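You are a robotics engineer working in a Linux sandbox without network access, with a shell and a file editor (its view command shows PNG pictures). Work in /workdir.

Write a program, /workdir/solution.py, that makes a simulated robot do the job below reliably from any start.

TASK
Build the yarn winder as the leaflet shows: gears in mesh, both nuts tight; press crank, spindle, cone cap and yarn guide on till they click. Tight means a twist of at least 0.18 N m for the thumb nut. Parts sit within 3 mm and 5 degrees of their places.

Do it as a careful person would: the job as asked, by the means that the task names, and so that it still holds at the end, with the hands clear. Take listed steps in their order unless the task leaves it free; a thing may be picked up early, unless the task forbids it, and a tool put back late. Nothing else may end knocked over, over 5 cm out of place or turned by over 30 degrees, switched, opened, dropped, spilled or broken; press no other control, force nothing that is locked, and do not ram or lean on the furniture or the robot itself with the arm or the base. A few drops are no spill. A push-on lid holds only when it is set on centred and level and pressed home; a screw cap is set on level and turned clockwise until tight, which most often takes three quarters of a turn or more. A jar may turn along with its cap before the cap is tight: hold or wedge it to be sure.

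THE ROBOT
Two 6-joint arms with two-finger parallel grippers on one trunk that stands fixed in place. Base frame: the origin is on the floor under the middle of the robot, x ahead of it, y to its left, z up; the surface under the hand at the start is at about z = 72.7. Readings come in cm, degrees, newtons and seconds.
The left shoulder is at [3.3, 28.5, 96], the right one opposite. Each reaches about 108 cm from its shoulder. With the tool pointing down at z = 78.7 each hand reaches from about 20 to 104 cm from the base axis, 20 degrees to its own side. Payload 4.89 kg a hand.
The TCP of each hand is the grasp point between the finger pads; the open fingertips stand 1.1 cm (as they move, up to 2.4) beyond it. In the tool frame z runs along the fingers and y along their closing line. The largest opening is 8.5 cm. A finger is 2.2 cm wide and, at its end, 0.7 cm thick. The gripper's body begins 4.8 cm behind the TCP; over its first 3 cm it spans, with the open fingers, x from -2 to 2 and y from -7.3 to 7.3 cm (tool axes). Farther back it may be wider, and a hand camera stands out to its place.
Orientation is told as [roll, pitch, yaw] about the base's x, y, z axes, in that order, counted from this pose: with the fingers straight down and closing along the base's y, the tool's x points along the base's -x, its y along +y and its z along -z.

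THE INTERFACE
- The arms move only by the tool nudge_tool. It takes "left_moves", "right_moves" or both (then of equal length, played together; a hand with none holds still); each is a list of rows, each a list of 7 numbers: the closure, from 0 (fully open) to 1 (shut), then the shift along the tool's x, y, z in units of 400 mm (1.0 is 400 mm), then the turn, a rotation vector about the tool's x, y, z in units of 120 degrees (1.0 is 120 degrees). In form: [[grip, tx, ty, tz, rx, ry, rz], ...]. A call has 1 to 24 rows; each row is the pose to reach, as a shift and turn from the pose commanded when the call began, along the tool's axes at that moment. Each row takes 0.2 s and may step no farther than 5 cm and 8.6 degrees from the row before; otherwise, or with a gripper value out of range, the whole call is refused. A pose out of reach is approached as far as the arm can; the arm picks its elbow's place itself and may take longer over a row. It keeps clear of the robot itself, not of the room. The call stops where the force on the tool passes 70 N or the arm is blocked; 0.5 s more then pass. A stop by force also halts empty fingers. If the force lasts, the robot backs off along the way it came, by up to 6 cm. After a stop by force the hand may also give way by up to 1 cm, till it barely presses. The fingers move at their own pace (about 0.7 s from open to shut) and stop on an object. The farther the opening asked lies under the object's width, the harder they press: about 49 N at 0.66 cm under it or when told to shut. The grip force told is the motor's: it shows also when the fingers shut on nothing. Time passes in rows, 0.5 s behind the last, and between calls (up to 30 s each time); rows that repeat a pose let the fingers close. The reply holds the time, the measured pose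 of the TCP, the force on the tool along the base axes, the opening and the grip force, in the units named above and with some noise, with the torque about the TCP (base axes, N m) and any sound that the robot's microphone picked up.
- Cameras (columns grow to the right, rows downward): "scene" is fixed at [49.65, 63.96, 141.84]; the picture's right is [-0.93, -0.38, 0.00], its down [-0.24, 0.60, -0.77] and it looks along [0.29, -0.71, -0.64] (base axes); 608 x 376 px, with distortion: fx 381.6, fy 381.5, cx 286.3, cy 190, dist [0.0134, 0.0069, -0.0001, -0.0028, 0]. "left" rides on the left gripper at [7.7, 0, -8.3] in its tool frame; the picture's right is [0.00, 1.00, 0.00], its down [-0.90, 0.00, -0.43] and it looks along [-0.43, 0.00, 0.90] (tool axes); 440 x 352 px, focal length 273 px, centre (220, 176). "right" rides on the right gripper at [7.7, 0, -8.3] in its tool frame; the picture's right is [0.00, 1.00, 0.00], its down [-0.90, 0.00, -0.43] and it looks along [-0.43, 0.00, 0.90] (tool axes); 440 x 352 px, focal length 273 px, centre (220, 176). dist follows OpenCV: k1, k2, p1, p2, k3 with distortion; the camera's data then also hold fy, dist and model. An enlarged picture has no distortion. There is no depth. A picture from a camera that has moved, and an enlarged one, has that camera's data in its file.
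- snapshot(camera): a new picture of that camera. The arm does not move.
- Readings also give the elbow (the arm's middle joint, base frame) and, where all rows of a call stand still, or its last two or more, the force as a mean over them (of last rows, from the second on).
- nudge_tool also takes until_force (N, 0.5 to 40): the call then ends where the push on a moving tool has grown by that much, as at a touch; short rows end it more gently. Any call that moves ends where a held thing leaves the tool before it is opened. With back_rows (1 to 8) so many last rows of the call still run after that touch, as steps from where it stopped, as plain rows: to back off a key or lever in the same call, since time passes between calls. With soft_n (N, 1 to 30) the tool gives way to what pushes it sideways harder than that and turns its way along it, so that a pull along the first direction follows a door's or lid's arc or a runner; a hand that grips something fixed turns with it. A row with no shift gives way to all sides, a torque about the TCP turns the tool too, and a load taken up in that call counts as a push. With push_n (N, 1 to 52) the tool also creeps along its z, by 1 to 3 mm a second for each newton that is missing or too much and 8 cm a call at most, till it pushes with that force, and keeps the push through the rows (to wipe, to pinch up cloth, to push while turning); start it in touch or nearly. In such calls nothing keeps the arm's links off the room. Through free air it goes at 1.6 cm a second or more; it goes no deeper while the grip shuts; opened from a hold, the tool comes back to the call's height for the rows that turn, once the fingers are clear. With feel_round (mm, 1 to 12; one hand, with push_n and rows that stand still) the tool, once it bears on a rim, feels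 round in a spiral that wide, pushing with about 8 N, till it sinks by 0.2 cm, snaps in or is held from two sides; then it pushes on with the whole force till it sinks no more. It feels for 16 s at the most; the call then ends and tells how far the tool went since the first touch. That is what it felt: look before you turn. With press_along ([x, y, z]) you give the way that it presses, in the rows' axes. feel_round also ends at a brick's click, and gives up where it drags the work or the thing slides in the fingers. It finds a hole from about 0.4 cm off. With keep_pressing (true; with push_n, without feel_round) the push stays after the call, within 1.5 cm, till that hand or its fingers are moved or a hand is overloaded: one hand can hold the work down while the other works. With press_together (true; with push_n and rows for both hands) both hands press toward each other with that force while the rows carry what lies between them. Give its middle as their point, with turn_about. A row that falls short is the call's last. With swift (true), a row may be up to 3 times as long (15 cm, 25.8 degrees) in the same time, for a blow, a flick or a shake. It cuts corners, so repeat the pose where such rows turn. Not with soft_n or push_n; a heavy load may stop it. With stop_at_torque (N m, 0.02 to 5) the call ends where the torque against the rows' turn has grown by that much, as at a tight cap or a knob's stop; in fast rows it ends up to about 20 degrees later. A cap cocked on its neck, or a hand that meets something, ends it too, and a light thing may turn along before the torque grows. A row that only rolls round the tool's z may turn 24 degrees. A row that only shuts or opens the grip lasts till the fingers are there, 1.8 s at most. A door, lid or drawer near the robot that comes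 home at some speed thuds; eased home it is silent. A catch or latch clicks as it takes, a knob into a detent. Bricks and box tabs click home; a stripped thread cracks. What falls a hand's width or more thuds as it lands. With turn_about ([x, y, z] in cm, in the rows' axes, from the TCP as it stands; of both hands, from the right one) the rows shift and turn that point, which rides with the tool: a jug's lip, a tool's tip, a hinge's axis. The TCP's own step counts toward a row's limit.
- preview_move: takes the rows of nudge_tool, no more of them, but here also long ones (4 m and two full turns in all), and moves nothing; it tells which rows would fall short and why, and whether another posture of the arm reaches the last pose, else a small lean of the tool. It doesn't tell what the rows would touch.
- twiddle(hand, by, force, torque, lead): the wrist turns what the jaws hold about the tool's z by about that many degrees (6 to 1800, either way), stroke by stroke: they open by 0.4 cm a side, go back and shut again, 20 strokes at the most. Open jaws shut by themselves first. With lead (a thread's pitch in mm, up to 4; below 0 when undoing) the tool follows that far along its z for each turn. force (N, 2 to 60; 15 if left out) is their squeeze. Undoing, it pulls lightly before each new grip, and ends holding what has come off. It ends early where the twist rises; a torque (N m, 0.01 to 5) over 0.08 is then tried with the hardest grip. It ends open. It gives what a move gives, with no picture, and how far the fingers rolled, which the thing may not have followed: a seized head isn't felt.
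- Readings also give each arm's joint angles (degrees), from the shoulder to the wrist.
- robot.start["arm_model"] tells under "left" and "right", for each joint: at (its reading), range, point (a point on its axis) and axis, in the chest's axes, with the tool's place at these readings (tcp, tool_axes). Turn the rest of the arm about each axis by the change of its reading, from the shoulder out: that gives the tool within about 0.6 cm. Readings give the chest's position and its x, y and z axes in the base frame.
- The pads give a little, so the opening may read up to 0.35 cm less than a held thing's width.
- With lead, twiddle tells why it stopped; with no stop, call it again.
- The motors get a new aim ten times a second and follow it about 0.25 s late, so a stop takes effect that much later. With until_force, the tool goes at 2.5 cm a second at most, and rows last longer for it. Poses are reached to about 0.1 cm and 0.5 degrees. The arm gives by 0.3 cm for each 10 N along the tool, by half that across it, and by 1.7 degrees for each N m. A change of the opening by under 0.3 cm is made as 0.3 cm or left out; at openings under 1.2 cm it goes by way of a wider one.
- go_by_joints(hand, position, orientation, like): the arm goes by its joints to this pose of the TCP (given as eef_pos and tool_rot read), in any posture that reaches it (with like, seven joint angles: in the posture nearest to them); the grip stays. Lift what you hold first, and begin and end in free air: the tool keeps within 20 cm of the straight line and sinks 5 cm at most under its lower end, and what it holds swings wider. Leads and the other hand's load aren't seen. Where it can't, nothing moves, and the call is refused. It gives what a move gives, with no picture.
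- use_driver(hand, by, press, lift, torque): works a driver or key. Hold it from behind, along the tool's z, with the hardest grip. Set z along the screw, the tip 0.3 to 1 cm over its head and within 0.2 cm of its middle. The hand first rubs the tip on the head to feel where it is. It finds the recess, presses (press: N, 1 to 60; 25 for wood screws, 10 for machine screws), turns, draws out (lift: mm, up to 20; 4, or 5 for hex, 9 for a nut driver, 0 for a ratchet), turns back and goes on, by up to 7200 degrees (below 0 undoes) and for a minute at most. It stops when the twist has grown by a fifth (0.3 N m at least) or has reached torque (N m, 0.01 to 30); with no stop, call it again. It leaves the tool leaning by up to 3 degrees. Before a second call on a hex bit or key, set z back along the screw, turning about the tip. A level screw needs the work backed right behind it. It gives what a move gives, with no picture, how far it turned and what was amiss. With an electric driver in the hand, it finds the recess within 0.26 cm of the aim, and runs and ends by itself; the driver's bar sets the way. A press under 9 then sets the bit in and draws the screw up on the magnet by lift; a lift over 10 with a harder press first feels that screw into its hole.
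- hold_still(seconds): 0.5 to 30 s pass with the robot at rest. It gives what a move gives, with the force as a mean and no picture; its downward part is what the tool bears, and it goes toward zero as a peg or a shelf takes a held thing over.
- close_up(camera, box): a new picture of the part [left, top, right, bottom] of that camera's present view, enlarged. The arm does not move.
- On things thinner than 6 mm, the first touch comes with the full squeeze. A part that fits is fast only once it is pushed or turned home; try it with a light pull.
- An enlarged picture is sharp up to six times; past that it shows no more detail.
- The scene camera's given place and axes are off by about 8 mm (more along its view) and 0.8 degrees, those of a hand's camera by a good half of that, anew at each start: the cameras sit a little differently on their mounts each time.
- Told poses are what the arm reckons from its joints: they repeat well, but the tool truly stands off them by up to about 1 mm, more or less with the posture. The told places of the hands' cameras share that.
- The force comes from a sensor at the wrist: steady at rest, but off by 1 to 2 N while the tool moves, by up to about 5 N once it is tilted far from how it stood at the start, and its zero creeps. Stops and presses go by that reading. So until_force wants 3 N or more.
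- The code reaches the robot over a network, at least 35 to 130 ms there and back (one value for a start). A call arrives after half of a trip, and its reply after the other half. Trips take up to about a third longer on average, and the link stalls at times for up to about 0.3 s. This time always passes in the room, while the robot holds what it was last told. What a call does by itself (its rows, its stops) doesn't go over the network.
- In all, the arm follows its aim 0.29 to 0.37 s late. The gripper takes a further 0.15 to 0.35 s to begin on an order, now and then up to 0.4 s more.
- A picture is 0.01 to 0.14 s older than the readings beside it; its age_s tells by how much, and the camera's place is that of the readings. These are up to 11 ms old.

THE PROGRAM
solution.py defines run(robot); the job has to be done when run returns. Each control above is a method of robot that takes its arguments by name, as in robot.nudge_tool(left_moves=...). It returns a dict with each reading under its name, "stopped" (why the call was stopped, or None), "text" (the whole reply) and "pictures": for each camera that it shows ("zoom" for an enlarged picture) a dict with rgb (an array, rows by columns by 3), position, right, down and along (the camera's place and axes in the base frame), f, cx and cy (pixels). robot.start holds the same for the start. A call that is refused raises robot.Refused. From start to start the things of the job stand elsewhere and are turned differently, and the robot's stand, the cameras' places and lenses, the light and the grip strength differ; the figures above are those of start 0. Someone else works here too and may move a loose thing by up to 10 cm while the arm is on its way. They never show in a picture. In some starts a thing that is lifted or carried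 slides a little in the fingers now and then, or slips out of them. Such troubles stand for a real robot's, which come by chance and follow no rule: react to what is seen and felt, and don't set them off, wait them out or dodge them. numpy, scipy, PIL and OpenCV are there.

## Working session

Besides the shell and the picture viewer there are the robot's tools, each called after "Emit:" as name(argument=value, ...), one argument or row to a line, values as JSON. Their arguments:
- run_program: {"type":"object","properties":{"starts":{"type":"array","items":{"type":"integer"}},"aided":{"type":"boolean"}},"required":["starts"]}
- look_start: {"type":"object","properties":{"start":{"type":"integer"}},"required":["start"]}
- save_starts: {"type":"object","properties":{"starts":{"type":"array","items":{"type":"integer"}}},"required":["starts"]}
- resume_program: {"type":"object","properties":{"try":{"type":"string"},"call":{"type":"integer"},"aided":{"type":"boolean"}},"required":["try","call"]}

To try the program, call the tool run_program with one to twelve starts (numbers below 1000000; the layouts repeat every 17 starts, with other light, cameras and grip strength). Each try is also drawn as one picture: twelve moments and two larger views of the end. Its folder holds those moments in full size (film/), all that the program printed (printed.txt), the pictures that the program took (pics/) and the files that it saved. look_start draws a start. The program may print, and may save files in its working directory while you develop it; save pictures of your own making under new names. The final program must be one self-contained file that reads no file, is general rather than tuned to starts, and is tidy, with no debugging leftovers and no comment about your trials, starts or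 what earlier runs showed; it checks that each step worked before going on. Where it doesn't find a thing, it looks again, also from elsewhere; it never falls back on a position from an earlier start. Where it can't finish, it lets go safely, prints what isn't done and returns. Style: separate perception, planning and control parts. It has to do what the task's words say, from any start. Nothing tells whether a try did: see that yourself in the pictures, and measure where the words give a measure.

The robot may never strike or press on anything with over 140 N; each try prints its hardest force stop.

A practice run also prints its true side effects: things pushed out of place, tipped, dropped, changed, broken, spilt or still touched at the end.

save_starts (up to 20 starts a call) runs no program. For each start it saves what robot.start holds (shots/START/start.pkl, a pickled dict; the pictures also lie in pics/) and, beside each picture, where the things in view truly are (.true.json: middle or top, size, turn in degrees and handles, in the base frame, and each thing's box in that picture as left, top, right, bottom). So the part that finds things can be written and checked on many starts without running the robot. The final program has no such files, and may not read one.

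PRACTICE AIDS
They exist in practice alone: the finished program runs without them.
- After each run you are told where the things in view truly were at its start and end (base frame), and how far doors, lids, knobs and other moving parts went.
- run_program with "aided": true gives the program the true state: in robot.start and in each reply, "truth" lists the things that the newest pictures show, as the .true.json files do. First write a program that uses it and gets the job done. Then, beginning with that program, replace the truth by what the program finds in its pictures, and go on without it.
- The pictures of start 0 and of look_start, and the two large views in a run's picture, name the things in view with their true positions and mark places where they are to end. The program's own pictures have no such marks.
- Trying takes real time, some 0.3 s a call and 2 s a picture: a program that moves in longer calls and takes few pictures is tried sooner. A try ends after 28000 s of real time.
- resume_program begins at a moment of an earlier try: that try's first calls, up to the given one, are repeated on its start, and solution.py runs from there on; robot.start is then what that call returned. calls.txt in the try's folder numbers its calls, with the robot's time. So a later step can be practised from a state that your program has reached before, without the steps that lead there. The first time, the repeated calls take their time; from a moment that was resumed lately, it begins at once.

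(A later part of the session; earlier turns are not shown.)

```bash
cd /workdir && ls -la . src dev && wc -l src/*.py && cat src/00_head.py
```

```text
.:
total 68
drwxr-xr-x  8 agent agent  4096 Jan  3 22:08 .
drwxr-xr-x 22 root  root   4096 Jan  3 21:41 ..
drwxr-xr-x  2 agent agent  4096 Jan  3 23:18 dev
-rw-r--r--  1 agent agent  1418 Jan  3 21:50 lay.py
drwxr-xr-x  2 agent agent  4096 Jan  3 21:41 pics
drwxr-xr-x 29 agent agent  4096 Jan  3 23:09 runs
drwxr-xr-x 19 agent agent  4096 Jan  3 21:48 shots
-rw-r--r--  1 agent agent 29448 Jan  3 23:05 solution.py
drwxr-xr-x  2 agent agent  4096 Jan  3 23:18 src
drwxr-xr-x  3 agent agent  4096 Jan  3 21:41 start0

dev:
total 76
drwxr-xr-x 2 agent agent 4096 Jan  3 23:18 .
drwxr-xr-x 8 agent agent 4096 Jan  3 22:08 ..
-rw-r--r-- 1 agent agent 2445 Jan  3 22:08 arm0.py
-rw-r--r-- 1 agent agent 8593 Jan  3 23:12 cal14.pkl
-rw-r--r-- 1 agent agent 5817 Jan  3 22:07 cal7.pkl
-rw-r--r-- 1 agent agent 3051 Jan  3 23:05 data1.py
-rw-r--r-- 1 agent agent 1015 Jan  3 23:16 dims.py
-rw-r--r-- 1 agent agent 4711 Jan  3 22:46 exp0.py
-rw-r--r-- 1 agent agent 5603 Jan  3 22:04 geom.py
-rw-r--r-- 1 agent agent 1934 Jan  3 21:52 lib0.py
-rw-r--r-- 1 agent agent 2204 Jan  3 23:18 logs.py
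-rw-r--r-- 1 agent agent  853 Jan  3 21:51 mont.py
-rw-r--r-- 1 agent agent 2997 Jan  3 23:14 mount14.pkl
-rw-r--r-- 1 agent agent 1328 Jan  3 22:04 util.py

src:
total 60
drwxr-xr-x 2 agent agent 4096 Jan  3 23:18 .
drwxr-xr-x 8 agent agent 4096 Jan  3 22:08 ..
-rw-r--r-- 1 agent agent 4859 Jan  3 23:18 00_head.py
-rw-r--r-- 1 agent agent 7873 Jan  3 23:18 10_shapes.py
-rw-r--r-- 1 agent agent 6777 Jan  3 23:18 15_parts.py
-rw-r--r-- 1 agent agent 9178 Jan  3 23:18 20_vision.py
-rw-r--r-- 1 agent agent 9242 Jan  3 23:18 30_find.py
-rw-r--r-- 1 agent agent 2757 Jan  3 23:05 50_arm.py
  161 src/00_head.py
  166 src/10_shapes.py
  151 src/15_parts.py
  179 src/20_vision.py
  181 src/30_find.py
   60 src/50_arm.py
  898 total
"""Builds the yarn winder with two arms.

Lengths are in cm and angles in degrees. A pose is a 4 x 4 matrix. The "winder
frame" lies on the board under the middle of the winder's base: x runs from the
crank's end to the yarn guide's end, y away from the robot and z up.
"""
import copy
import itertools
from collections import namedtuple
from functools import lru_cache

import cv2
import numpy as np
from scipy.spatial import ConvexHull
from scipy.spatial.transform import Rotation

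# ---------------------------------------------------------------------------
# Geometry
# ---------------------------------------------------------------------------

X, Y, Z = np.eye(3)


class Trouble(Exception):
    """A step did not work out."""


def unit(v):
    v = np.asarray(v, float)
    return v / np.maximum(np.linalg.norm(v, axis=-1, keepdims=True), 1e-9)


def length(v):
    return float(np.linalg.norm(v))


def cross(a, b):
    return np.array([a[1] * b[2] - a[2] * b[1], a[2] * b[0] - a[0] * b[2],
                     a[0] * b[1] - a[1] * b[0]])


def angle_between(a, b):
    return float(np.degrees(np.arctan2(length(cross(a, b)), np.dot(a, b))))


def wrap(angle, period=360.0):
    return (angle + period / 2) % period - period / 2


def bearing(v):
    return float(np.degrees(np.arctan2(v[1], v[0])))


def heading(angle):
    return np.array([np.cos(np.radians(angle)), np.sin(np.radians(angle)), 0.0])


def turn(axis, angle):
    """The rotation by `angle` about `axis`."""
    x, y, z = np.asarray(axis, float) / max(length(axis), 1e-12)
    k = np.array([[0, -z, y], [z, 0, -x], [-y, x, 0]])
    a = np.radians(angle)
    return np.eye(3) + np.sin(a) * k + (1 - np.cos(a)) * k @ k


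def swing(a, b):
    """The shortest rotation that takes direction a to direction b."""
    axis = cross(a, b)
    if length(axis) < 1e-9:
        axis = cross(a, X if abs(a[0]) < 0.9 else Y)
    return turn(axis, angle_between(a, b))


def pose(place=(0, 0, 0), axes=None):
    result = np.eye(4)
    result[:3, 3] = place
    if axes is not None:
        result[:3, :3] = axes
    return result


def inverse(frame):
    axes = frame[:3, :3].T
    return pose(-axes @ frame[:3, 3], axes)


def carry(frame, points):
    """Points given in `frame`, told in the frame's parent."""
    return np.asarray(points, float) @ frame[:3, :3].T + frame[:3, 3]


def shifted(frame, shift):
    return pose(frame[:3, 3] + shift, frame[:3, :3])


def turned_about(frame, point, rotation):
    return pose(point + rotation @ (frame[:3, 3] - point), rotation @ frame[:3, :3])


def small_motion(step):
    """The pose for a shift (first three) and a rotation vector in radians."""
    return pose(step[:3], Rotation.from_rotvec(step[3:]).as_matrix())


def motion_of(frame):
    return np.r_[frame[:3, 3], Rotation.from_matrix(frame[:3, :3]).as_rotvec()]


# ---------------------------------------------------------------------------
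# The arms' build
# ---------------------------------------------------------------------------

SHOULDER = {"left": np.array([6.0, 42.0, 96.0]), "right": np.array([6.0, -42.0, 96.0])}
WRIST_SIDESTEP = {"left": -13.4, "right": 13.4}
ARM_LENGTH = 81.7
WRIST_LINK = 10.0
TOOL_LENGTH = 24.2
ROLL_LIMIT = 168.0
FULL_OPENING = 8.5
CAMERA_MOUNT = pose([7.66, 0, -8.3], turn(Y, -25.48) @ turn(Z, 90))
FOCAL, PICTURE_SIZE = 273.4, np.array([440, 352])


def wrist_link(side, place, along):
    """For a TCP place and tool direction: the wrist's centre, the direction of the
    link that leads to it, and how far the arm has to stretch."""
    centre = place - TOOL_LENGTH * along
    offset = centre - SHOULDER[side]
    sidestep = WRIST_SIDESTEP[side]
    slant = np.degrees(np.arcsin(np.clip(sidestep / length(offset[:2]), -1, 1)))
    across = heading(bearing(offset) - slant + 90)
    link = cross(along, across)
    link /= max(length(link), 1e-9)
    return centre, link, length(offset - WRIST_LINK * link - sidestep * across)


def posture(side, tool):
    """The reach that is left at a tool pose, and the angle of the last joint."""
    along = tool[:3, 2]
    _, link, stretch = wrist_link(side, tool[:3, 3], along)
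    roll = np.arctan2(cross(-link, tool[:3, 0]) @ along, -link @ tool[:3, 0])
    return min(ARM_LENGTH - stretch, stretch - 22), float(np.degrees(roll))


def tool_pose(side, place, along, roll):
    _, link, _ = wrist_link(side, place, along)
    x = turn(along, roll) @ -link
    return pose(place, np.column_stack([x, cross(along, x), along]))


def reachable(side, tool, spare=0.8):
    reach, roll = posture(side, tool)
    return reach > spare and abs(roll) < ROLL_LIMIT


def downward(yaw, lean=0.0):
    """Tool axes: fingers down, camera looking toward `yaw`; a positive lean tips
    the fingers that way too, which lowers the camera."""
    return turn(Z, yaw) @ turn(Y, -lean) @ np.diag([-1.0, 1.0, -1.0])
```

```bash
cd /workdir && cat src/10_shapes.py src/15_parts.py
```

```text
# ---------------------------------------------------------------------------
# Shapes
# ---------------------------------------------------------------------------

def circle(radius, height, count, at=(0, 0)):
    angles = np.linspace(0, 2 * np.pi, count, endpoint=False)
    return np.column_stack([at[0] + radius * np.cos(angles), at[1] + radius * np.sin(angles),
                            np.full(count, float(height))])


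class Shape:
    """A rigid thing: convex solids, the edges that a picture shows, and its bulk."""

    def __init__(self, spacing=0.15):
        self.spacing = spacing
        self.solids, self.faces, self.paints = [], [], []
        self.points, self.tangents, self.mantles, self.wires = [], [], [], []
        self.bulk = []

    def solid(self, corners, paint):
        self.solids.append(corners)
        self.faces.append(np.unique(ConvexHull(corners).equations.round(5), axis=0))
        self.paints.append(paint)
        return self

    def prism(self, at, low, high, half=(0, 0), radii=(0, 0)):
        """Adds bulk: a rectangle, rounded by a radius that may taper from low to high."""
        self.bulk.append([*at, low, high, *half, *radii])
        return self

    def line(self, start, end):
        start, end = np.array(start, float), np.array(end, float)
        count = max(1, round(length(end - start) / self.spacing))
        self.points.append(start + np.outer((np.arange(count) + 0.5) / count, end - start))
        self.tangents.append(np.tile(unit(end - start), (count, 1)))
        return self

    def ring(self, radius, height, at=(0, 0)):
        count = max(20, round(2 * np.pi * radius / self.spacing))
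        self.points.append(circle(radius, height, count, at))
        self.tangents.append(circle(1, 0, count) @ turn(Z, 90).T)
        return self

    def wire(self, path, radius):
        self.wires.append((path, unit(np.gradient(path, axis=0)), radius))
        return self

    def lathe(self, profile, paint, at=(0, 0), smooth=()):
        """A turned solid from (radius, height) pairs; those in `smooth` show no edge."""
        self.solid(np.vstack([circle(r, h, 24, at) for r, h in profile]), paint)
        for index, (r, h) in enumerate(profile):
            if index not in smooth:
                self.ring(r, h, at)
        for (r0, h0), (r1, h1) in zip(profile, profile[1:]):
            count = int((h1 - h0) / self.spacing)
            for t in (np.arange(count) + 0.5) / max(count, 1):
                self.mantles.append([*at, h0 + t * (h1 - h0), r0 + t * (r1 - r0),
                                     (r1 - r0) / (h1 - h0)])
        radii, heights = zip(*profile)
        return self.prism(at, heights[0], heights[-1],
                          radii=radii if len(radii) == 2 else [max(radii)] * 2)

    def box(self, low, high, paint=None, edges=True):
        corners = np.array(list(itertools.product(*zip(low, high))), float)
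        for a, b in itertools.combinations(corners if edges else [], 2):
            if np.count_nonzero(a - b) == 1:
                self.line(a, b)
        self.prism(corners.mean(axis=0)[:2], low[2], high[2], np.ptp(corners, axis=0)[:2] / 2)
        return self.solid(corners, paint)

    def teeth(self, count, flank, height, paint):
        """A ring of teeth; `flank` holds (radius, half width) pairs from root to tip."""
        outline = [(r, -w) for r, w in flank] + [(r, w) for r, w in flank[::-1]]
        for index in range(count):
            spin = turn(Z, 360 * index / count)
            rims = [np.array([[x, y, h] for x, y in outline]) @ spin.T for h in (0, height)]
            self.solid(np.vstack(rims), paint)
            for rim in rims:
                for a, b in zip(rim, rim[1:]):
                    self.line(a, b)
        return self.prism((0, 0), 0, height, radii=[flank[-1][0]] * 2)

    def hides(self, points, eye, skin=-0.012):
        """Which of the points lie behind the shape, seen from `eye`."""
        faces = np.vstack(self.faces)
        firsts = np.cumsum([0] + [len(group) for group in self.faces[:-1]])
        rate = faces[:, :3] @ (eye - points).T + 1e-12
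        crossing = (skin - faces[:, :3] @ points.T - faces[:, 3:]) / rate
        enters = np.maximum.reduceat(np.where(rate < 0, crossing, 0), firsts)
        leaves = np.minimum.reduceat(np.where(rate > 0, crossing, 1), firsts)
        return (enters < leaves).any(axis=0)

    def edges_from(self, eye):
        """Points on the creases and contours that show from `eye`, with their directions."""
        points, tangents = list(self.points), list(self.tangents)
        mantles = np.reshape(self.mantles, (-1, 5))
        centre, radius, slope = mantles[:, :3], mantles[:, 3], mantles[:, 4]
        away = eye - centre
        cosine = (radius + slope * away[:, 2]) / (np.hypot(away[:, 0], away[:, 1]) + 1e-9)
        shows = np.abs(cosine) < 1
        for side in (-1, 1):
            angle = np.arctan2(away[:, 1], away[:, 0]) + side * np.arccos(cosine.clip(-1, 1))
            out = np.column_stack([np.cos(angle), np.sin(angle), 0 * angle])
            points.append((centre + radius[:, None] * out)[shows])
            tangents.append(unit(slope[:, None] * out + Z)[shows])
            for path, along, thickness in self.wires:
                points.append(path + side * thickness * unit(np.cross(along, eye - path)))
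                tangents.append(along)
        points, tangents = np.vstack(points), np.vstack(tangents)
        shows = ~self.hides(points, eye)
        return points[shows], tangents[shows]

    def distance(self, points):
        """How far each point is from the shape's bulk; negative inside."""
        nearest = np.inf
        x, y, z = np.moveaxis(np.asarray(points), -1, 0)
        for at_x, at_y, low, high, half_x, half_y, foot, top in self.bulk:
            aside = signed_hypot(np.abs(x - at_x) - half_x, np.abs(y - at_y) - half_y)
            aside -= foot + (top - foot) * np.clip((z - low) / (high - low), 0, 1)
            nearest = np.minimum(nearest, signed_hypot(aside, np.maximum(low - z, z - high)))
        return nearest

    @property
    def corners(self):
        return np.vstack(self.solids + [path for path, _, _ in self.wires])


def signed_hypot(a, b):
    """The distance from a corner, given the distances from its two sides."""
    return np.where((a > 0) & (b > 0), np.sqrt(a * a + b * b), np.maximum(a, b))


def fingertip(opening):
    """How far the fingertips stand beyond the TCP at an opening."""
    return float(np.sqrt(5.7 ** 2 - (opening / 2 - 0.59) ** 2) - 3.38)


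def pad_shape(opening):
    """The two finger pads at an opening, in the tool's frame."""
    shape, tip = Shape(0.06), fingertip(opening)
    corner = [(0.7 + 0.4 * np.cos(a), tip - 0.4 + 0.4 * np.sin(a))
              for a in np.radians([0, 16, 33, 52, 71, 90])]
    half = [(1.1, tip - 3.7)] + corner
    profile = half + [(-x, z) for x, z in half[::-1]]
    for side in (-1, 1):
        rims = [np.array([(x, side * (opening / 2 + y), z) for x, z in profile])
                for y in (0.013, 0.677)]
        shape.solid(np.vstack(rims), None)
        for rim in rims:
            for start, end in zip(rim, rim[1:]):
                shape.line(start, end)
        shape.line(rims[0][0], rims[1][0]).line(rims[0][3], rims[1][3])
    return shape


def hand_shape(opening):
    """What the fingers hide at an opening, in the tool's frame."""
    shape, tip, inner = Shape(), fingertip(opening), opening / 2 - 0.06
    for side in (-1, 1):
        for width, outer, root, end in ((1.16, inner + 0.8, tip - 3.8, tip + 0.06),
                                        (0.85, inner + 1.5, tip - 4.5, tip - 0.65),
                                        (1.9, min(inner + 4.5, 7.3), -5.0, tip - 3.5)):
            shape.box([-width, side * inner, root], [width, side * outer, end], edges=False)
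    return shape


# ---------------------------------------------------------------------------
# The kit
# ---------------------------------------------------------------------------

TABLE_HEIGHT = 72.7
BOARD_MIDDLE, BOARD_HALF, BOARD_THICKNESS = np.array([0, -1.5]), np.array([39.4, 17.9]), 0.8
DECK = 2.4
STUDS = (-11.5, 7.8)
LARGE_AXLE, IDLER_AXLE, SMALL_AXLE, GUIDE_SOCKET = -5.99, -0.19, 3.61, 11.8

# A stretch of a part that the fingers can close across: where its axis stands, from
# which height to which it runs, and how wide it is at these two ends.
Handle = namedtuple("Handle", "x low high widths")


class Part:
    """A kind of part.

    `period` is the turn about its axis after which it looks the same (0 if it is round).
    `rests` tells, in its own axes, which way is up when it lies other than upright.
    """

    def __init__(self, name, shape, handles=(), period=0.0, rests=(), fixing="slide"):
        self.name, self.shape, self.handles = name, shape, handles
        self.period, self.rests, self.fixing = period, [unit(up) for up in rests], fixing
        self.paint = shape.paints[0]
        low, high = shape.corners.min(axis=0), shape.corners.max(axis=0)
        self.middle = (low + high) / 2
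        self.size = 2 * np.linalg.norm(shape.corners - self.middle, axis=1).max()
        self.round = period < 90


def tilted(*angles):
    return [turn(Y, angle) @ Z for angle in angles]


def gear(name, count, height, paint, rests):
    tip, root = count / 8 + 0.23, count / 8 - 0.28
    shape = Shape(0.2).lathe([(root, 0), (root, 1.2)], paint, smooth=(0, 1))
    shape.lathe([(1.1, 1.2), (1.1, height - 0.15), (0.95, height)], paint, smooth=(1,))
    shape.teeth(count, [(root, 0.19), (tip - 0.22, 0.165), (tip, 0.06)], 1.2, paint)
    shape.ring(0.425, height).ring(0.425, 0)
    hub, rim = Handle(0, 1.2, height - 0.15, (2.2, 2.2)), Handle(0, 0, 1.2, (2 * tip, 2 * tip))
    return Part(name, shape, [hub if height > 3 else rim], 360 / count, tilted(*rests))


def base_shape():
    shape = Shape(0.25).box([-13.8, -5.5, 0], [13.8, 5.5, DECK], edges=False)
    rim = [(-13.8, -5.5, DECK), (13.8, -5.5, DECK), (13.8, 5.5, DECK), (-13.8, 5.5, DECK)]
    for start, end in zip(rim, rim[1:] + rim[:1]):
        shape.line(start, end)
    for x, top in ((STUDS[0], 6.4), (LARGE_AXLE, 6.6), (IDLER_AXLE, 5.5), (SMALL_AXLE, 6.6),
                   (STUDS[1], 6.4)):
        shape.lathe([(0.4, DECK), (0.4, top - 0.15), (0.3, top)], None, (x, 0), smooth=(0, 1))
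    return shape.ring(0.545, DECK, (GUIDE_SOCKET, 0))


def plate_shape():
    shape = Shape(0.25).box([-11.1, -2, 0], [11.1, 2, 0.8], "wood")
    for x, radius in ((STUDS[0], 0.47), (LARGE_AXLE, 1.19), (IDLER_AXLE, 0.49), (SMALL_AXLE, 1.19),
                      (STUDS[1], 0.47)):
        for height in (0, 0.8):
            shape.ring(radius, height, (x - np.mean(STUDS), 0))
    return shape


def sleeve_shape():
    profile = [(0.85, 0), (0.895, 0.05), (0.895, 1.75), (0.85, 1.8)]
    return Shape(0.1).lathe(profile, "black", smooth=(1, 2)).ring(0.44, 1.8).ring(0.44, 0)


def nut_shape():
    knurl = [(1.39, 0.4), (1.47, 0.48), (1.47, 1.32), (1.39, 1.4)]
    shape = Shape(0.12).lathe([(0.8, 0), (0.8, 0.4)], "brass").lathe(knurl, "brass", smooth=(1, 2))
    return shape.ring(0.43, 1.4).ring(0.43, 0)


def crank_shape():
    hub = [(1.55, 0), (1.6, 0.08), (1.6, 1.77), (1.53, 1.85)]
    knob = [(0.6, 0.9), (0.95, 1.65), (0.95, 3.6), (0.61, 4.24)]
    shape = Shape().lathe(hub, "black", smooth=(1, 2)).ring(1.22, 0)
    shape.box([-5.47, -0.75, 0.07], [-1.4, 0.75, 0.9], "black")
    return shape.lathe(knob, "wood", (-4.5, 0), smooth=(1, 2))


def spindle_shape():
    shape = Shape().lathe([(1.6, 0), (1.6, 1.6)], "white").lathe([(2.8, 1.6), (2.8, 2.2)], "white")
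    return shape.lathe([(0.5, 2.2), (0.5, 10.0), (0.4, 10.2)], "white", smooth=(1,)).ring(1.22, 0)


def cone_shape():
    return Shape().lathe([(2.2, 0), (1.45, 6.8)], "purple").ring(0.55, 6.8).ring(0.55, 0)


def cap_shape():
    profile = [(1.02, 0), (1.1, 0.2), (1.1, 1.3), (0.98, 1.6)]
    return Shape(0.1).lathe(profile, "orange", smooth=(1, 2)).ring(0.53, 0)


def guide_shape():
    shape = Shape().lathe([(0.4, 0), (0.5, 0.15), (0.5, 1.2)], "wood", smooth=(1,))
    shape.lathe([(0.9, 1.2), (0.9, 7.4), (0.49, 7.95)], "wood", smooth=(1,))
    angles = np.radians(np.linspace(-45, 228, 30))
    shape.wire(np.column_stack([0 * angles, 0.89 * np.cos(angles), 12.45 + 0.89 * np.sin(angles)]),
               0.15)
    shape.wire(np.linspace([0, 0, 8.1], [0, 0, 11.1], 20), 0.15)
    return shape.prism((0, 0), 7.95, 11.3, radii=(0.3, 0.3)).prism((0, 0), 11.3, 13.5, (0.3, 1.3))


def block_shape():
    """The block with the guide standing in it, in the guide's frame."""
    return guide_shape().box([-2.5, -2.5, -0.4], [2.5, 2.5, 1.2], "wood")


BASE = Part("base", base_shape())
BLOCK = Part("yarn guide in its block", block_shape(), period=180)
RAILS = Shape().box([-7.5, -2.9, -1.2], [-6.4, 2.6, 0]).box([6.4, -2.9, -1.2], [7.5, 2.6, 0])
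LARGE_GEAR = gear("large gear", 28, 5.35, "red", (124, 180))
IDLER_GEAR = gear("idler gear", 18, 1.7, "yellow", (90, 162, 180))
SMALL_GEAR = gear("small gear", 12, 5.35, "blue", (99, 180))
SLEEVE = Part("spacer sleeve", sleeve_shape(), [Handle(0, 0, 1.8, (1.8, 1.8))], 0, tilted(90))
PLATE = Part("bridge plate", plate_shape(), [Handle(x, 0, 0.8, (4, 4)) for x in (0, -3.5, 3.5)], 360)
NUT = Part("thumb nut", nut_shape(), [Handle(0, 0.45, 1.35, (2.95, 2.95))], 0, tilted(90, 180),
           "screw")
CRANK = Part("crank", crank_shape(), [Handle(0, 0, 1.8, (3.2, 3.2)), Handle(-4.5, 1.6, 3.7, (1.9, 1.9))],
             360, [(0.146, 0.989, 0), (0.146, -0.989, 0), (-0.4, 0, -0.91)], "click")
SPINDLE = Part("spindle", spindle_shape(), [Handle(0, 2.2, 10, (1, 1))], 0, tilted(106, 53), "click")
CONE = Part("yarn cone", cone_shape(), [Handle(0, 0, 6.8, (4.4, 2.9))], 0, tilted(96.3, 180))
CAP = Part("cone cap", cap_shape(), [Handle(0, 0.1, 1.4, (2.2, 2.2))], 0, tilted(90, 180), "click")
GUIDE = Part("yarn guide", guide_shape(), [Handle(0, 1.2, 7.4, (1.8, 1.8))], 360,
             [heading(spin) for spin in (0, 40, 140, 180, 220, 320)], "click")

# The leaflet's steps: the part, its seat along the base and over the board, and how far
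# it travels on its post or in its socket.
STEPS = [
    (LARGE_GEAR, LARGE_AXLE, DECK, 4.2),
    (IDLER_GEAR, IDLER_AXLE, DECK, 3.1),
    (SMALL_GEAR, SMALL_AXLE, DECK, 4.2),
    (SLEEVE, STUDS[0], DECK, 4.0),
    (SLEEVE, STUDS[1], DECK, 4.0),
    (PLATE, np.mean(STUDS), 4.2, 3.55),
    (NUT, STUDS[0], 5.0, 1.4),
    (NUT, STUDS[1], 5.0, 1.4),
    (CRANK, LARGE_AXLE, 6.8, 0.95),
    (SPINDLE, SMALL_AXLE, 6.8, 0.95),
    (CONE, SMALL_AXLE, 9.0, 8.0),
    (CAP, SMALL_AXLE, 15.85, 1.15),
    (GUIDE, GUIDE_SOCKET, 1.2, 1.2),
]
```

```bash
cd /workdir && cat src/20_vision.py src/30_find.py src/50_arm.py
```

```text
# ---------------------------------------------------------------------------
# Perception: pictures and edge fitting
# ---------------------------------------------------------------------------

class View:
    """A picture with its camera, and the things known to stand in its way."""

    def __init__(self, picture, camera=None, screens=(), balance=1.0):
        self.rgb = np.asarray(picture["rgb"])
        axes = np.column_stack([picture["right"], picture["down"], picture["along"]])
        self.camera = pose(picture["position"], axes) if camera is None else camera
        self.balance = balance
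        self.focal = picture["f"]
        self.centre = np.array([picture["cx"], picture["cy"]], float) - 0.5
        self.size = np.array(self.rgb.shape[1::-1])
        self.screens = list(screens)
        self.soft = cv2.GaussianBlur(self.rgb.astype(np.float32), (0, 0), 1.0)

    @property
    def eye(self):
        return self.camera[:3, 3]

    def project(self, points):
        local = (np.asarray(points) - self.eye) @ self.camera[:3, :3]
        return self.focal * local[..., :2] / np.maximum(local[..., 2:], 0.5) + self.centre

    def rays(self, pixels):
        flat = (np.asarray(pixels, float) - self.centre) / self.focal
        return unit(np.concatenate([flat, np.ones_like(flat[..., :1])], -1)) @ self.camera[:3, :3].T

    def on_level(self, pixels, height):
        rays = self.rays(pixels)
        return self.eye + rays * (height - self.eye[2]) / np.minimum(rays[..., 2:], -0.05)

    def scale_at(self, point):
        """Pixels to a cm."""
        return self.focal / max((point - self.eye) @ self.camera[:3, 2], 1.0)

    def frames(self, pixels, margin=2):
        return np.all((pixels >= margin) & (pixels < self.size - 1 - margin), axis=-1)

    def sample(self, pixels):
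        pixels = pixels.astype(np.float32)
        return cv2.remap(self.soft, pixels[..., 0], pixels[..., 1], cv2.INTER_LINEAR,
                         borderMode=cv2.BORDER_REPLICATE)

    def shows(self, points):
        """Which of the points are in the picture with nothing known in front of them."""
        shows = self.frames(self.project(points))
        for screen, place in self.screens:
            back = inverse(place)
            shows[shows] = ~screen.hides(carry(back, points[shows]), carry(back, self.eye), -0.03)
        return shows

    def outline(self, shape, frame):
        """The shape's edge points that show: own coordinates, pixels and normals."""
        own, tangents = shape.edges_from(carry(inverse(frame), self.eye))
        shows = self.shows(carry(frame, own))
        own, tangents = own[shows], tangents[shows]
        pixels = self.project(carry(frame, own))
        along = self.project(carry(frame, own + 0.01 * tangents)) - pixels
        return own, pixels, unit(along[:, ::-1] * [1, -1])

    def silhouette(self, shape, frame, shrink=1.0):
        """For each pixel, of the picture shrunk by a factor, which solid shows there (from 1)."""
        canvas = np.zeros((self.size[::-1] * shrink).round().astype(int), np.uint8)
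        solids = [carry(frame, solid) for solid in shape.solids]
        for index in np.argsort([-length(solid.mean(axis=0) - self.eye) for solid in solids]):
            corners = ((self.project(solids[index]) + 0.5) * shrink - 0.5) * 16
            cv2.fillConvexPoly(canvas, cv2.convexHull(corners.astype(np.int32)), int(index) + 1, shift=4)
        return canvas

    def edges_near(self, pixels, normals, reach):
        """The strongest steps in colour along each normal: their offsets and strengths."""
        offsets = np.arange(-reach - 2, reach + 3)
        track = pixels[:, None] + offsets[:, None] * normals[:, None]
        aside = (normals[:, ::-1] * [1.2, -1.2])[:, None]
        colour = (self.sample(track - aside) + self.sample(track + aside)) / 2
        step = np.linalg.norm(colour[:, 2:] - colour[:, :-2], axis=2)
        before, here, after = step[:, :-2], step[:, 1:-1], step[:, 2:]
        peak = (here > before) & (here >= after)
        place = offsets[2:-2] + 0.5 * (before - after) / np.minimum(before - 2 * here + after, -1e-6)
        faint = 5 + 0.06 * colour[:, 2:-2].mean(axis=2)
        strength = peak * here ** 2 / (here ** 2 + faint ** 2)
        best = np.argsort(-strength, axis=1)[:, :6]
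        strength = np.take_along_axis(strength, best, 1)
        return np.where(strength > 0, np.take_along_axis(place, best, 1), 0), strength

    def best_shift(self, pixels, normals, reach):
        """The shift in pixels, up to `reach`, that lays the most points on edges."""
        stride = max(1, int(np.ceil(reach / 22)))
        blurred = cv2.GaussianBlur(self.soft, (0, 0), 0.5 * stride)
        dx, dy = (cv2.Sobel(blurred, cv2.CV_32F, a, 1 - a) * np.sqrt(stride) / 4 for a in (1, 0))
        pad = reach + stride + 1
        tensor = np.pad(np.dstack([(dx * dx).sum(2), 2 * (dx * dy).sum(2), (dy * dy).sum(2)]),
                        ((pad, pad), (pad, pad), (0, 0)))
        pick = np.linspace(0, len(pixels) - 1, min(len(pixels), 300)).astype(int)
        (u, v), (nx, ny) = pixels[pick].round().astype(int).T + pad, normals[pick].T
        score = 0
        for a, b, mix in zip(u, v, np.column_stack([nx * nx, nx * ny, ny * ny])):
            energy = tensor[b - reach:b + reach + 1:stride, a - reach:a + reach + 1:stride] @ mix
            score = score + energy / (energy + 300)
        row, column = np.unravel_index(np.argmax(score), score.shape)
        return np.array([column, row]) * stride - reach


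def pixel_rates(view, frame, own, normals):
    """How fast edge points move along their normals with a small motion of their frame."""
    to_camera = inverse(view.camera) @ frame
    local = carry(to_camera, own)
    depth = local[:, 2:]
    push = np.hstack([normals, -(normals * local[:, :2]).sum(1, keepdims=True) / depth])
    push = (view.focal / depth * push) @ to_camera[:3, :3]
    return np.hstack([push, np.cross(own, push)])


class Fit:
    """A fitted pose, how many of its edge points should show and the share of them that do."""

    def __init__(self, frame, support=0.0, count=0):
        self.frame, self.support, self.count, self.score = frame, support, count, support


def slide_into_place(shape, frame, views, doubt, spread=None):
    """Shifts a pose, by up to `doubt`, to where its outline matches best."""
    spread = np.full(3, doubt) if spread is None else np.array(spread[:3])
    normal, pull = np.diag((0.03 / spread) ** 2), np.zeros(3)
    for view in views:
        own, pixels, normals = view.outline(shape, frame)
        if len(own) < 15:
            continue
        middle = own.mean(axis=0)
        scale = view.scale_at(carry(frame, middle))
        shift = view.best_shift(pixels, normals, int(doubt * scale) + 2)
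        rates = pixel_rates(view, frame, np.array([middle, middle]), np.eye(2))[:, :3] / scale
        normal += rates.T @ rates
        pull += rates.T @ shift / scale
    return frame @ pose(np.linalg.solve(normal, pull))


def fit_edges(shape, frame, views, doubt=0.2, spread=(1, 1, 1, 10, 10, 10), anchor=None):
    """Refines a pose so that the shape's edges fall on the pictures' edges.

    `doubt` is how far off an edge may be at first; `spread` tells how far the pose is
    expected from `anchor`, along and about its own axes.
    """
    anchor = frame if anchor is None else anchor
    prior = np.diag(1 / np.r_[spread[:3], np.radians(spread[3:])] ** 2)
    fit = Fit(frame)
    for width in np.geomspace(doubt, 0.025, 4):
        matches = []
        for view in views:
            own, pixels, normals = view.outline(shape, frame)
            if len(own) >= 10:
                scale = view.scale_at(carry(frame, own.mean(axis=0)))
                blur = max(0.9, 0.6 * width * scale)
                offsets, strength = view.edges_near(pixels, normals, int(2.5 * blur) + 2)
                offsets += (pixels * normals).sum(1, keepdims=True)
                matches.append((view, own, normals, offsets, strength, blur, scale))
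        if not matches:
            return fit
        for _ in range(5):
            information, pull, seen = np.zeros((6, 6)), np.zeros(6), []
            for view, own, normals, offsets, strength, blur, scale in matches:
                miss = offsets - (view.project(carry(frame, own)) * normals).sum(1, keepdims=True)
                belief = strength * np.exp(-0.5 * (miss / blur) ** 2)
                belief /= belief.sum(axis=1, keepdims=True) + 0.15
                belief *= min(1, 60 / len(own)) / (0.4 ** 2 + (0.012 * scale) ** 2)
                rates = pixel_rates(view, frame, own, normals)
                information += rates.T @ (belief.sum(axis=1, keepdims=True) * rates)
                pull += rates.T @ (belief * miss).sum(axis=1)
                near = np.exp(-0.5 * (miss / max(1.2, 0.025 * scale)) ** 2)
                seen.append((strength * near).max(axis=1))
            pull -= prior @ motion_of(inverse(anchor) @ frame)
            frame = frame @ small_motion(np.linalg.solve(information + prior, pull))
        fit = Fit(frame, float(np.concatenate(seen).mean()), sum(map(len, seen)))
    return fit


# ---------------------------------------------------------------------------
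# Perception: colours and search
# ---------------------------------------------------------------------------

BOARD_COLOUR = np.array([0.79, 1.0, 0.83])
# For each paint: its hue, how far that may be off, and its least saturation.
PAINTS = {"red": (356, 13, 0.22), "blue": (220, 20, 0.3), "purple": (270, 24, 0.25),
          "yellow": (52, 11, 0.3), "orange": (22, 10, 0.5), "brass": (46, 11, 0.35),
          "wood": (34, 14, 0.22), "green": (140, 50, 0.09)}


def likeness(rgb, paint, balance=1.0, glare=0.0):
    """How much each pixel looks like a paint, from 0 to 1; white glare counts as `glare`."""
    bright = np.clip((rgb.min(axis=-1) - 190) / 40, 0, 1)
    rgb = (rgb * (balance + (1 - balance) * bright[..., None]) + 4).astype(np.float32)
    hue, saturation, value = cv2.split(cv2.cvtColor(rgb / 255, cv2.COLOR_RGB2HSV))

    def over(amount, limit, softness):
        return np.clip(0.5 + (amount - limit) / softness, 0, 1)

    if paint == "black":
        match = over(0.04 + 0.12 * value, saturation * value, 0.04)
        match *= np.maximum(over(0.36, value, 0.25), glare)
    elif paint == "white":
        match = over(0.15, saturation, 0.08) * over(value, 0.38, 0.3)
    else:
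        middle, span, least = PAINTS[paint]
        match = over(span, np.abs(wrap(hue - middle)), 0.8 * span) * over(saturation, least, least / 2)
    return np.maximum(match, glare * bright).astype(np.float32)


def white_balance(view):
    """The gains that give the board its own colour."""
    colour = np.median(view.soft[likeness(view.soft, "green") > 0.5], axis=0)
    return np.nan_to_num(BOARD_COLOUR * colour[1] / colour, nan=1.0)


def guess_winder(views):
    """Roughly where the base stands, as a gap in the middle of the green board, and how
    well the pictures agree with that."""
    xs, ys = np.arange(20, 140, 0.5), np.arange(-100, 100, 0.5)
    grid = np.dstack([*np.meshgrid(xs, ys), np.full((len(ys), len(xs)), TABLE_HEIGHT + 1)])
    green = np.zeros(grid.shape[:2], np.float32)
    for view in views:
        pixels = view.project(grid)
        shows = view.frames(pixels)
        green[shows & (green == 0)] = -1
        green[shows & (likeness(view.sample(pixels), "green") > 0.5)] = 1
    patch = np.dstack(np.meshgrid(*[np.arange(-50, 50.1, 0.5)] * 2))
    guesses = []
    for yaw in range(-140, -39, 2):
        local = patch @ turn(Z, yaw)[:2, :2]
        outside, from_base = off_board(local), (np.abs(local) - [13.8, 5.5]).max(axis=-1)
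        pattern = np.select([from_base < 0, from_base < 3, outside < 0, outside < 3], [-4, 3, 1, -1])
        score = cv2.filter2D(green, -1, pattern.astype(np.float32), borderType=cv2.BORDER_CONSTANT)
        place = grid[np.unravel_index(np.argmax(score), score.shape)]
        guesses.append((pose(place, turn(Z, yaw)), score.max() / np.abs(pattern).sum()))
    return max(guesses, key=lambda guess: guess[1])


def off_board(points):
    """How far points of the winder frame lie outside the board's edge."""
    return (np.abs(np.asarray(points)[..., :2] - BOARD_MIDDLE) - BOARD_HALF).max(axis=-1)


def blobs(view, part, scale, searched, count):
    """The pixels within `searched` where the part's paint stands out most."""
    match = likeness(view.soft, part.paint, view.balance, 0.5 if part in (NUT, IDLER_GEAR) else 0)
    score = -1
    for radius in (0.45, 0.9) if part.size > 4 else (0.45,):
        score = np.maximum(score, cv2.GaussianBlur(match, (0, 0), radius * scale)
                           - cv2.GaussianBlur(match, (0, 0), 3.5 * radius * scale))
    score -= 0.7 * cv2.GaussianBlur(match, (0, 0), (2 + part.size / 2) * scale)
    score[~searched] = 0
    for _ in range(count):
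        _, best, _, pixel = cv2.minMaxLoc(score)
        if best < 0.1:
            return
        yield pixel
        cv2.circle(score, pixel, int((1 + 0.3 * part.size) * scale), 0, -1)


def agreement(part, fit, view):
    """How well a fitted pose agrees with a picture in edges and in colour, from 0 to 1."""
    solid = view.silhouette(part.shape, fit.frame, 0.25)
    rows, columns = np.nonzero(solid)
    pixels = np.column_stack([columns, rows]) * 4 + 1.5
    depth = length(carry(fit.frame, part.middle) - view.eye)
    shows = view.shows(view.eye + (depth - min(part.size / 2, 1)) * view.rays(pixels))
    if shows.sum() < 10:
        return 0.0
    colours = view.sample(pixels[None, shows])
    paints = np.array(part.shape.paints)[solid[rows, columns][shows] - 1]
    share = sum(likeness(colours[:, paints == paint], paint, view.balance, 0.8).sum()
                for paint in set(paints)) / len(paints)
    return fit.support * min(1.0, 0.3 + share)


def attitudes(part, yaw, any_way):
    """The ways in which a part may lie: at rest on a level top, or leaning on something."""
    ups = [Z] + part.rests
    if any_way:
        ups = [turn(Z, spin) @ up for up in tilted(*range(20, 180, 20))
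               for spin in np.arange(0, 360, 360 if part.round else 30 / up[0])]
    for up in ups:
        level = abs(up[2]) > 0.999
        span = (1 if part.round else part.period) if level else 360
        for spin in np.arange(0, span, 10 if level else 20 if any_way else 15):
            yield turn(Z, yaw + spin) @ swing(up, Z)


def rough_poses(part, view, point, floor, turns):
    """Lays the part in each attitude on the floor near a point and slides it over the
    picture; gives the poses at which it matches, the best first."""
    shrink = min(1.0, (36 + 2 * part.size) / (part.size * view.scale_at(point)))
    small = cv2.resize(view.soft, tuple((view.size * shrink).round().astype(int).tolist()),
                       interpolation=cv2.INTER_AREA)
    dx, dy = (cv2.Sobel(small, cv2.CV_32F, a, 1 - a) / 4 for a in (1, 0))
    layers = []
    for angle in np.arange(8) * np.pi / 8:
        across = ((dx * np.cos(angle) + dy * np.sin(angle)) ** 2).sum(axis=2)
        whole = (dx * dx + dy * dy).sum(axis=2) + (8 + 0.15 * small.mean(axis=2)) ** 2
        layers.append(cv2.GaussianBlur((across / whole) ** 2, (0, 0), 0.7))
    paints = sorted(set(part.shape.paints))
    layers += [likeness(small, paint, view.balance, 0.7) for paint in paints]
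    reach = int((0.8 + 0.4 * part.size) * shrink * view.scale_at(point))
    layers = np.pad(np.array(layers, np.float32), [(0, 0)] + [(reach, reach + 1)] * 2)
    windows = np.lib.stride_tricks.sliding_window_view(layers, [2 * reach + 1] * 2, (1, 2))
    layer_of = 8 + np.array([paints.index(paint) for paint in [part.paint] + part.shape.paints])
    bare = copy.copy(view)
    bare.screens = []
    aim, poses = view.project(point), []
    for axes in turns:
        height = floor - ((part.shape.corners - part.middle) @ axes[2]).min()
        frame = pose(view.on_level(aim, height) - axes @ part.middle, axes)
        _, pixels, normals = bare.outline(part.shape, frame)
        solid = view.silhouette(part.shape, frame, shrink)
        fringe = (cv2.dilate(solid, np.ones((7, 7))) > 0) & (solid == 0)
        if len(pixels) < 15 or not fringe.any():
            continue
        direction = np.round(np.arctan2(normals[:, 1], normals[:, 0]) * 8 / np.pi).astype(int) % 8
        taps = ((1.0, direction, *((pixels + 0.5) * shrink).astype(int).T[::-1]),
                (0.6, layer_of[solid[solid > 0]], *np.nonzero(solid)),
                (-0.6, layer_of[solid[fringe]], *np.nonzero(fringe)))
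        score = 0
        for weight, layer, row, column in taps:
            some = np.linspace(0, len(layer) - 1, 110).astype(int)
            score = score + weight * windows[layer[some], row[some], column[some]].mean(axis=0)
        _, best, _, shift = cv2.minMaxLoc(score)
        middle = view.on_level(aim + (np.array(shift) - reach) / shrink, height)
        poses.append((best, pose(middle - axes @ part.middle, axes)))
    return [frame for _, frame in sorted(poses, key=lambda entry: -entry[0])]


def refine(part, frame, view, doubt, spread):
    """Fits a part from a pose that is nearly right; of a gear, it also finds the teeth."""
    spins = np.arange(4) * part.period / 4 if 0 < part.period < 90 else [0]
    starts = [frame @ pose(axes=turn(Z, wrap(spin, part.period or 360))) for spin in spins]
    fit = max((fit_edges(part.shape, start, [view], doubt, spread) for start in starts),
              key=lambda fit: fit.support)
    fit.score = agreement(part, fit, view)
    return fit


def recognise(part, view, point, floor, yaw):
    """The best pose for a part near a point of a picture, however it may lie."""
    fits = [Fit(pose(point))]
    for any_way in (False, True) if part.rests else (False,):
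        tried = []
        for frame in rough_poses(part, view, point, floor, attitudes(part, yaw, any_way)):
            level = part.round and abs(frame[2, 2]) > 0.999
            if level or len(tried) < 4:
                tried += [] if level else [frame]
                fit = refine(part, frame, view, 0.1 + 0.025 * part.size, (0.7, 0.7, 0.7, 6, 6, 6))
                fits.append(fit)
        best = max(fits, key=lambda fit: (fit.score - 0.35) * fit.count ** 0.5 * (fit.score > 0.35) + fit.score)
        if not 0.3 < best.score < 0.68:
            break
    return best


# ---------------------------------------------------------------------------
# Control: one arm
# ---------------------------------------------------------------------------

class Arm:
    """An arm with its gripper, its camera and its latest readings."""

    def __init__(self, robot, side):
        self.robot, self.side = robot, side
        self.correction = np.eye(4)
        self.sounds = ""
        self.read(robot.start)
        self.asked = self.opening

    def read(self, reply):
        angles = reply[self.side + "_tool_rot"]
        self.tool = pose(reply[self.side + "_eef_pos"],
                         Rotation.from_euler("xyz", angles, degrees=True).as_matrix() @ downward(0))
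        self.force = np.array(reply[self.side + "_wrist_force"], float)
        self.moment = np.array(reply[self.side + "_moment"], float)
        self.opening = reply[self.side + "_opening"]
        self.squeeze = reply[self.side + "_grasp_force"]
        self.stopped = reply.get("stopped")
        self.sounds += str(reply.get("heard") or "")
        return reply

    def play(self, poses, openings=None, **options):
        """Runs through tool poses, a row each; tells why it was stopped, if it was."""
        openings = [self.asked] * len(poses) if openings is None else openings
        for first in range(0, len(poses), 24):
            rows, back = [], inverse(self.tool)
            for tool, opening in zip(poses[first:first + 24], openings[first:]):
                motion = motion_of(back @ tool)
                rows.append(np.r_[np.clip(1 - opening / FULL_OPENING, 0, 1), motion[:3] / 40,
                                  np.degrees(motion[3:]) / 120].tolist())
                self.asked = opening
            self.read(self.robot.nudge_tool(**{self.side + "_moves": rows}, **options))
            if self.stopped:
                break
        return self.stopped

    def set_jaws(self, opening):
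        self.play([self.tool], [opening])

    def view_of(self, picture):
        return View(picture, self.correction, [(hand_shape(self.opening), self.tool)])

    def snapshot(self):
        return self.view_of(self.robot.snapshot(camera=self.side)["pictures"][self.side])

    def close_up(self, point, span):
        """An enlarged picture, `span` cm wide, round a point."""
        local = carry(inverse(self.tool @ CAMERA_MOUNT @ self.correction), point)
        scale = FOCAL / max(local[2], 1)
        half = PICTURE_SIZE / 2 * np.clip(span * scale / PICTURE_SIZE[0], 0.168, 0.995)
        middle = np.clip(local[:2] * scale + PICTURE_SIZE / 2, half, PICTURE_SIZE - half)
        box = np.r_[middle - half, middle + half].tolist()
        return self.view_of(self.robot.close_up(camera=self.side, box=box)["pictures"]["zoom"])
```

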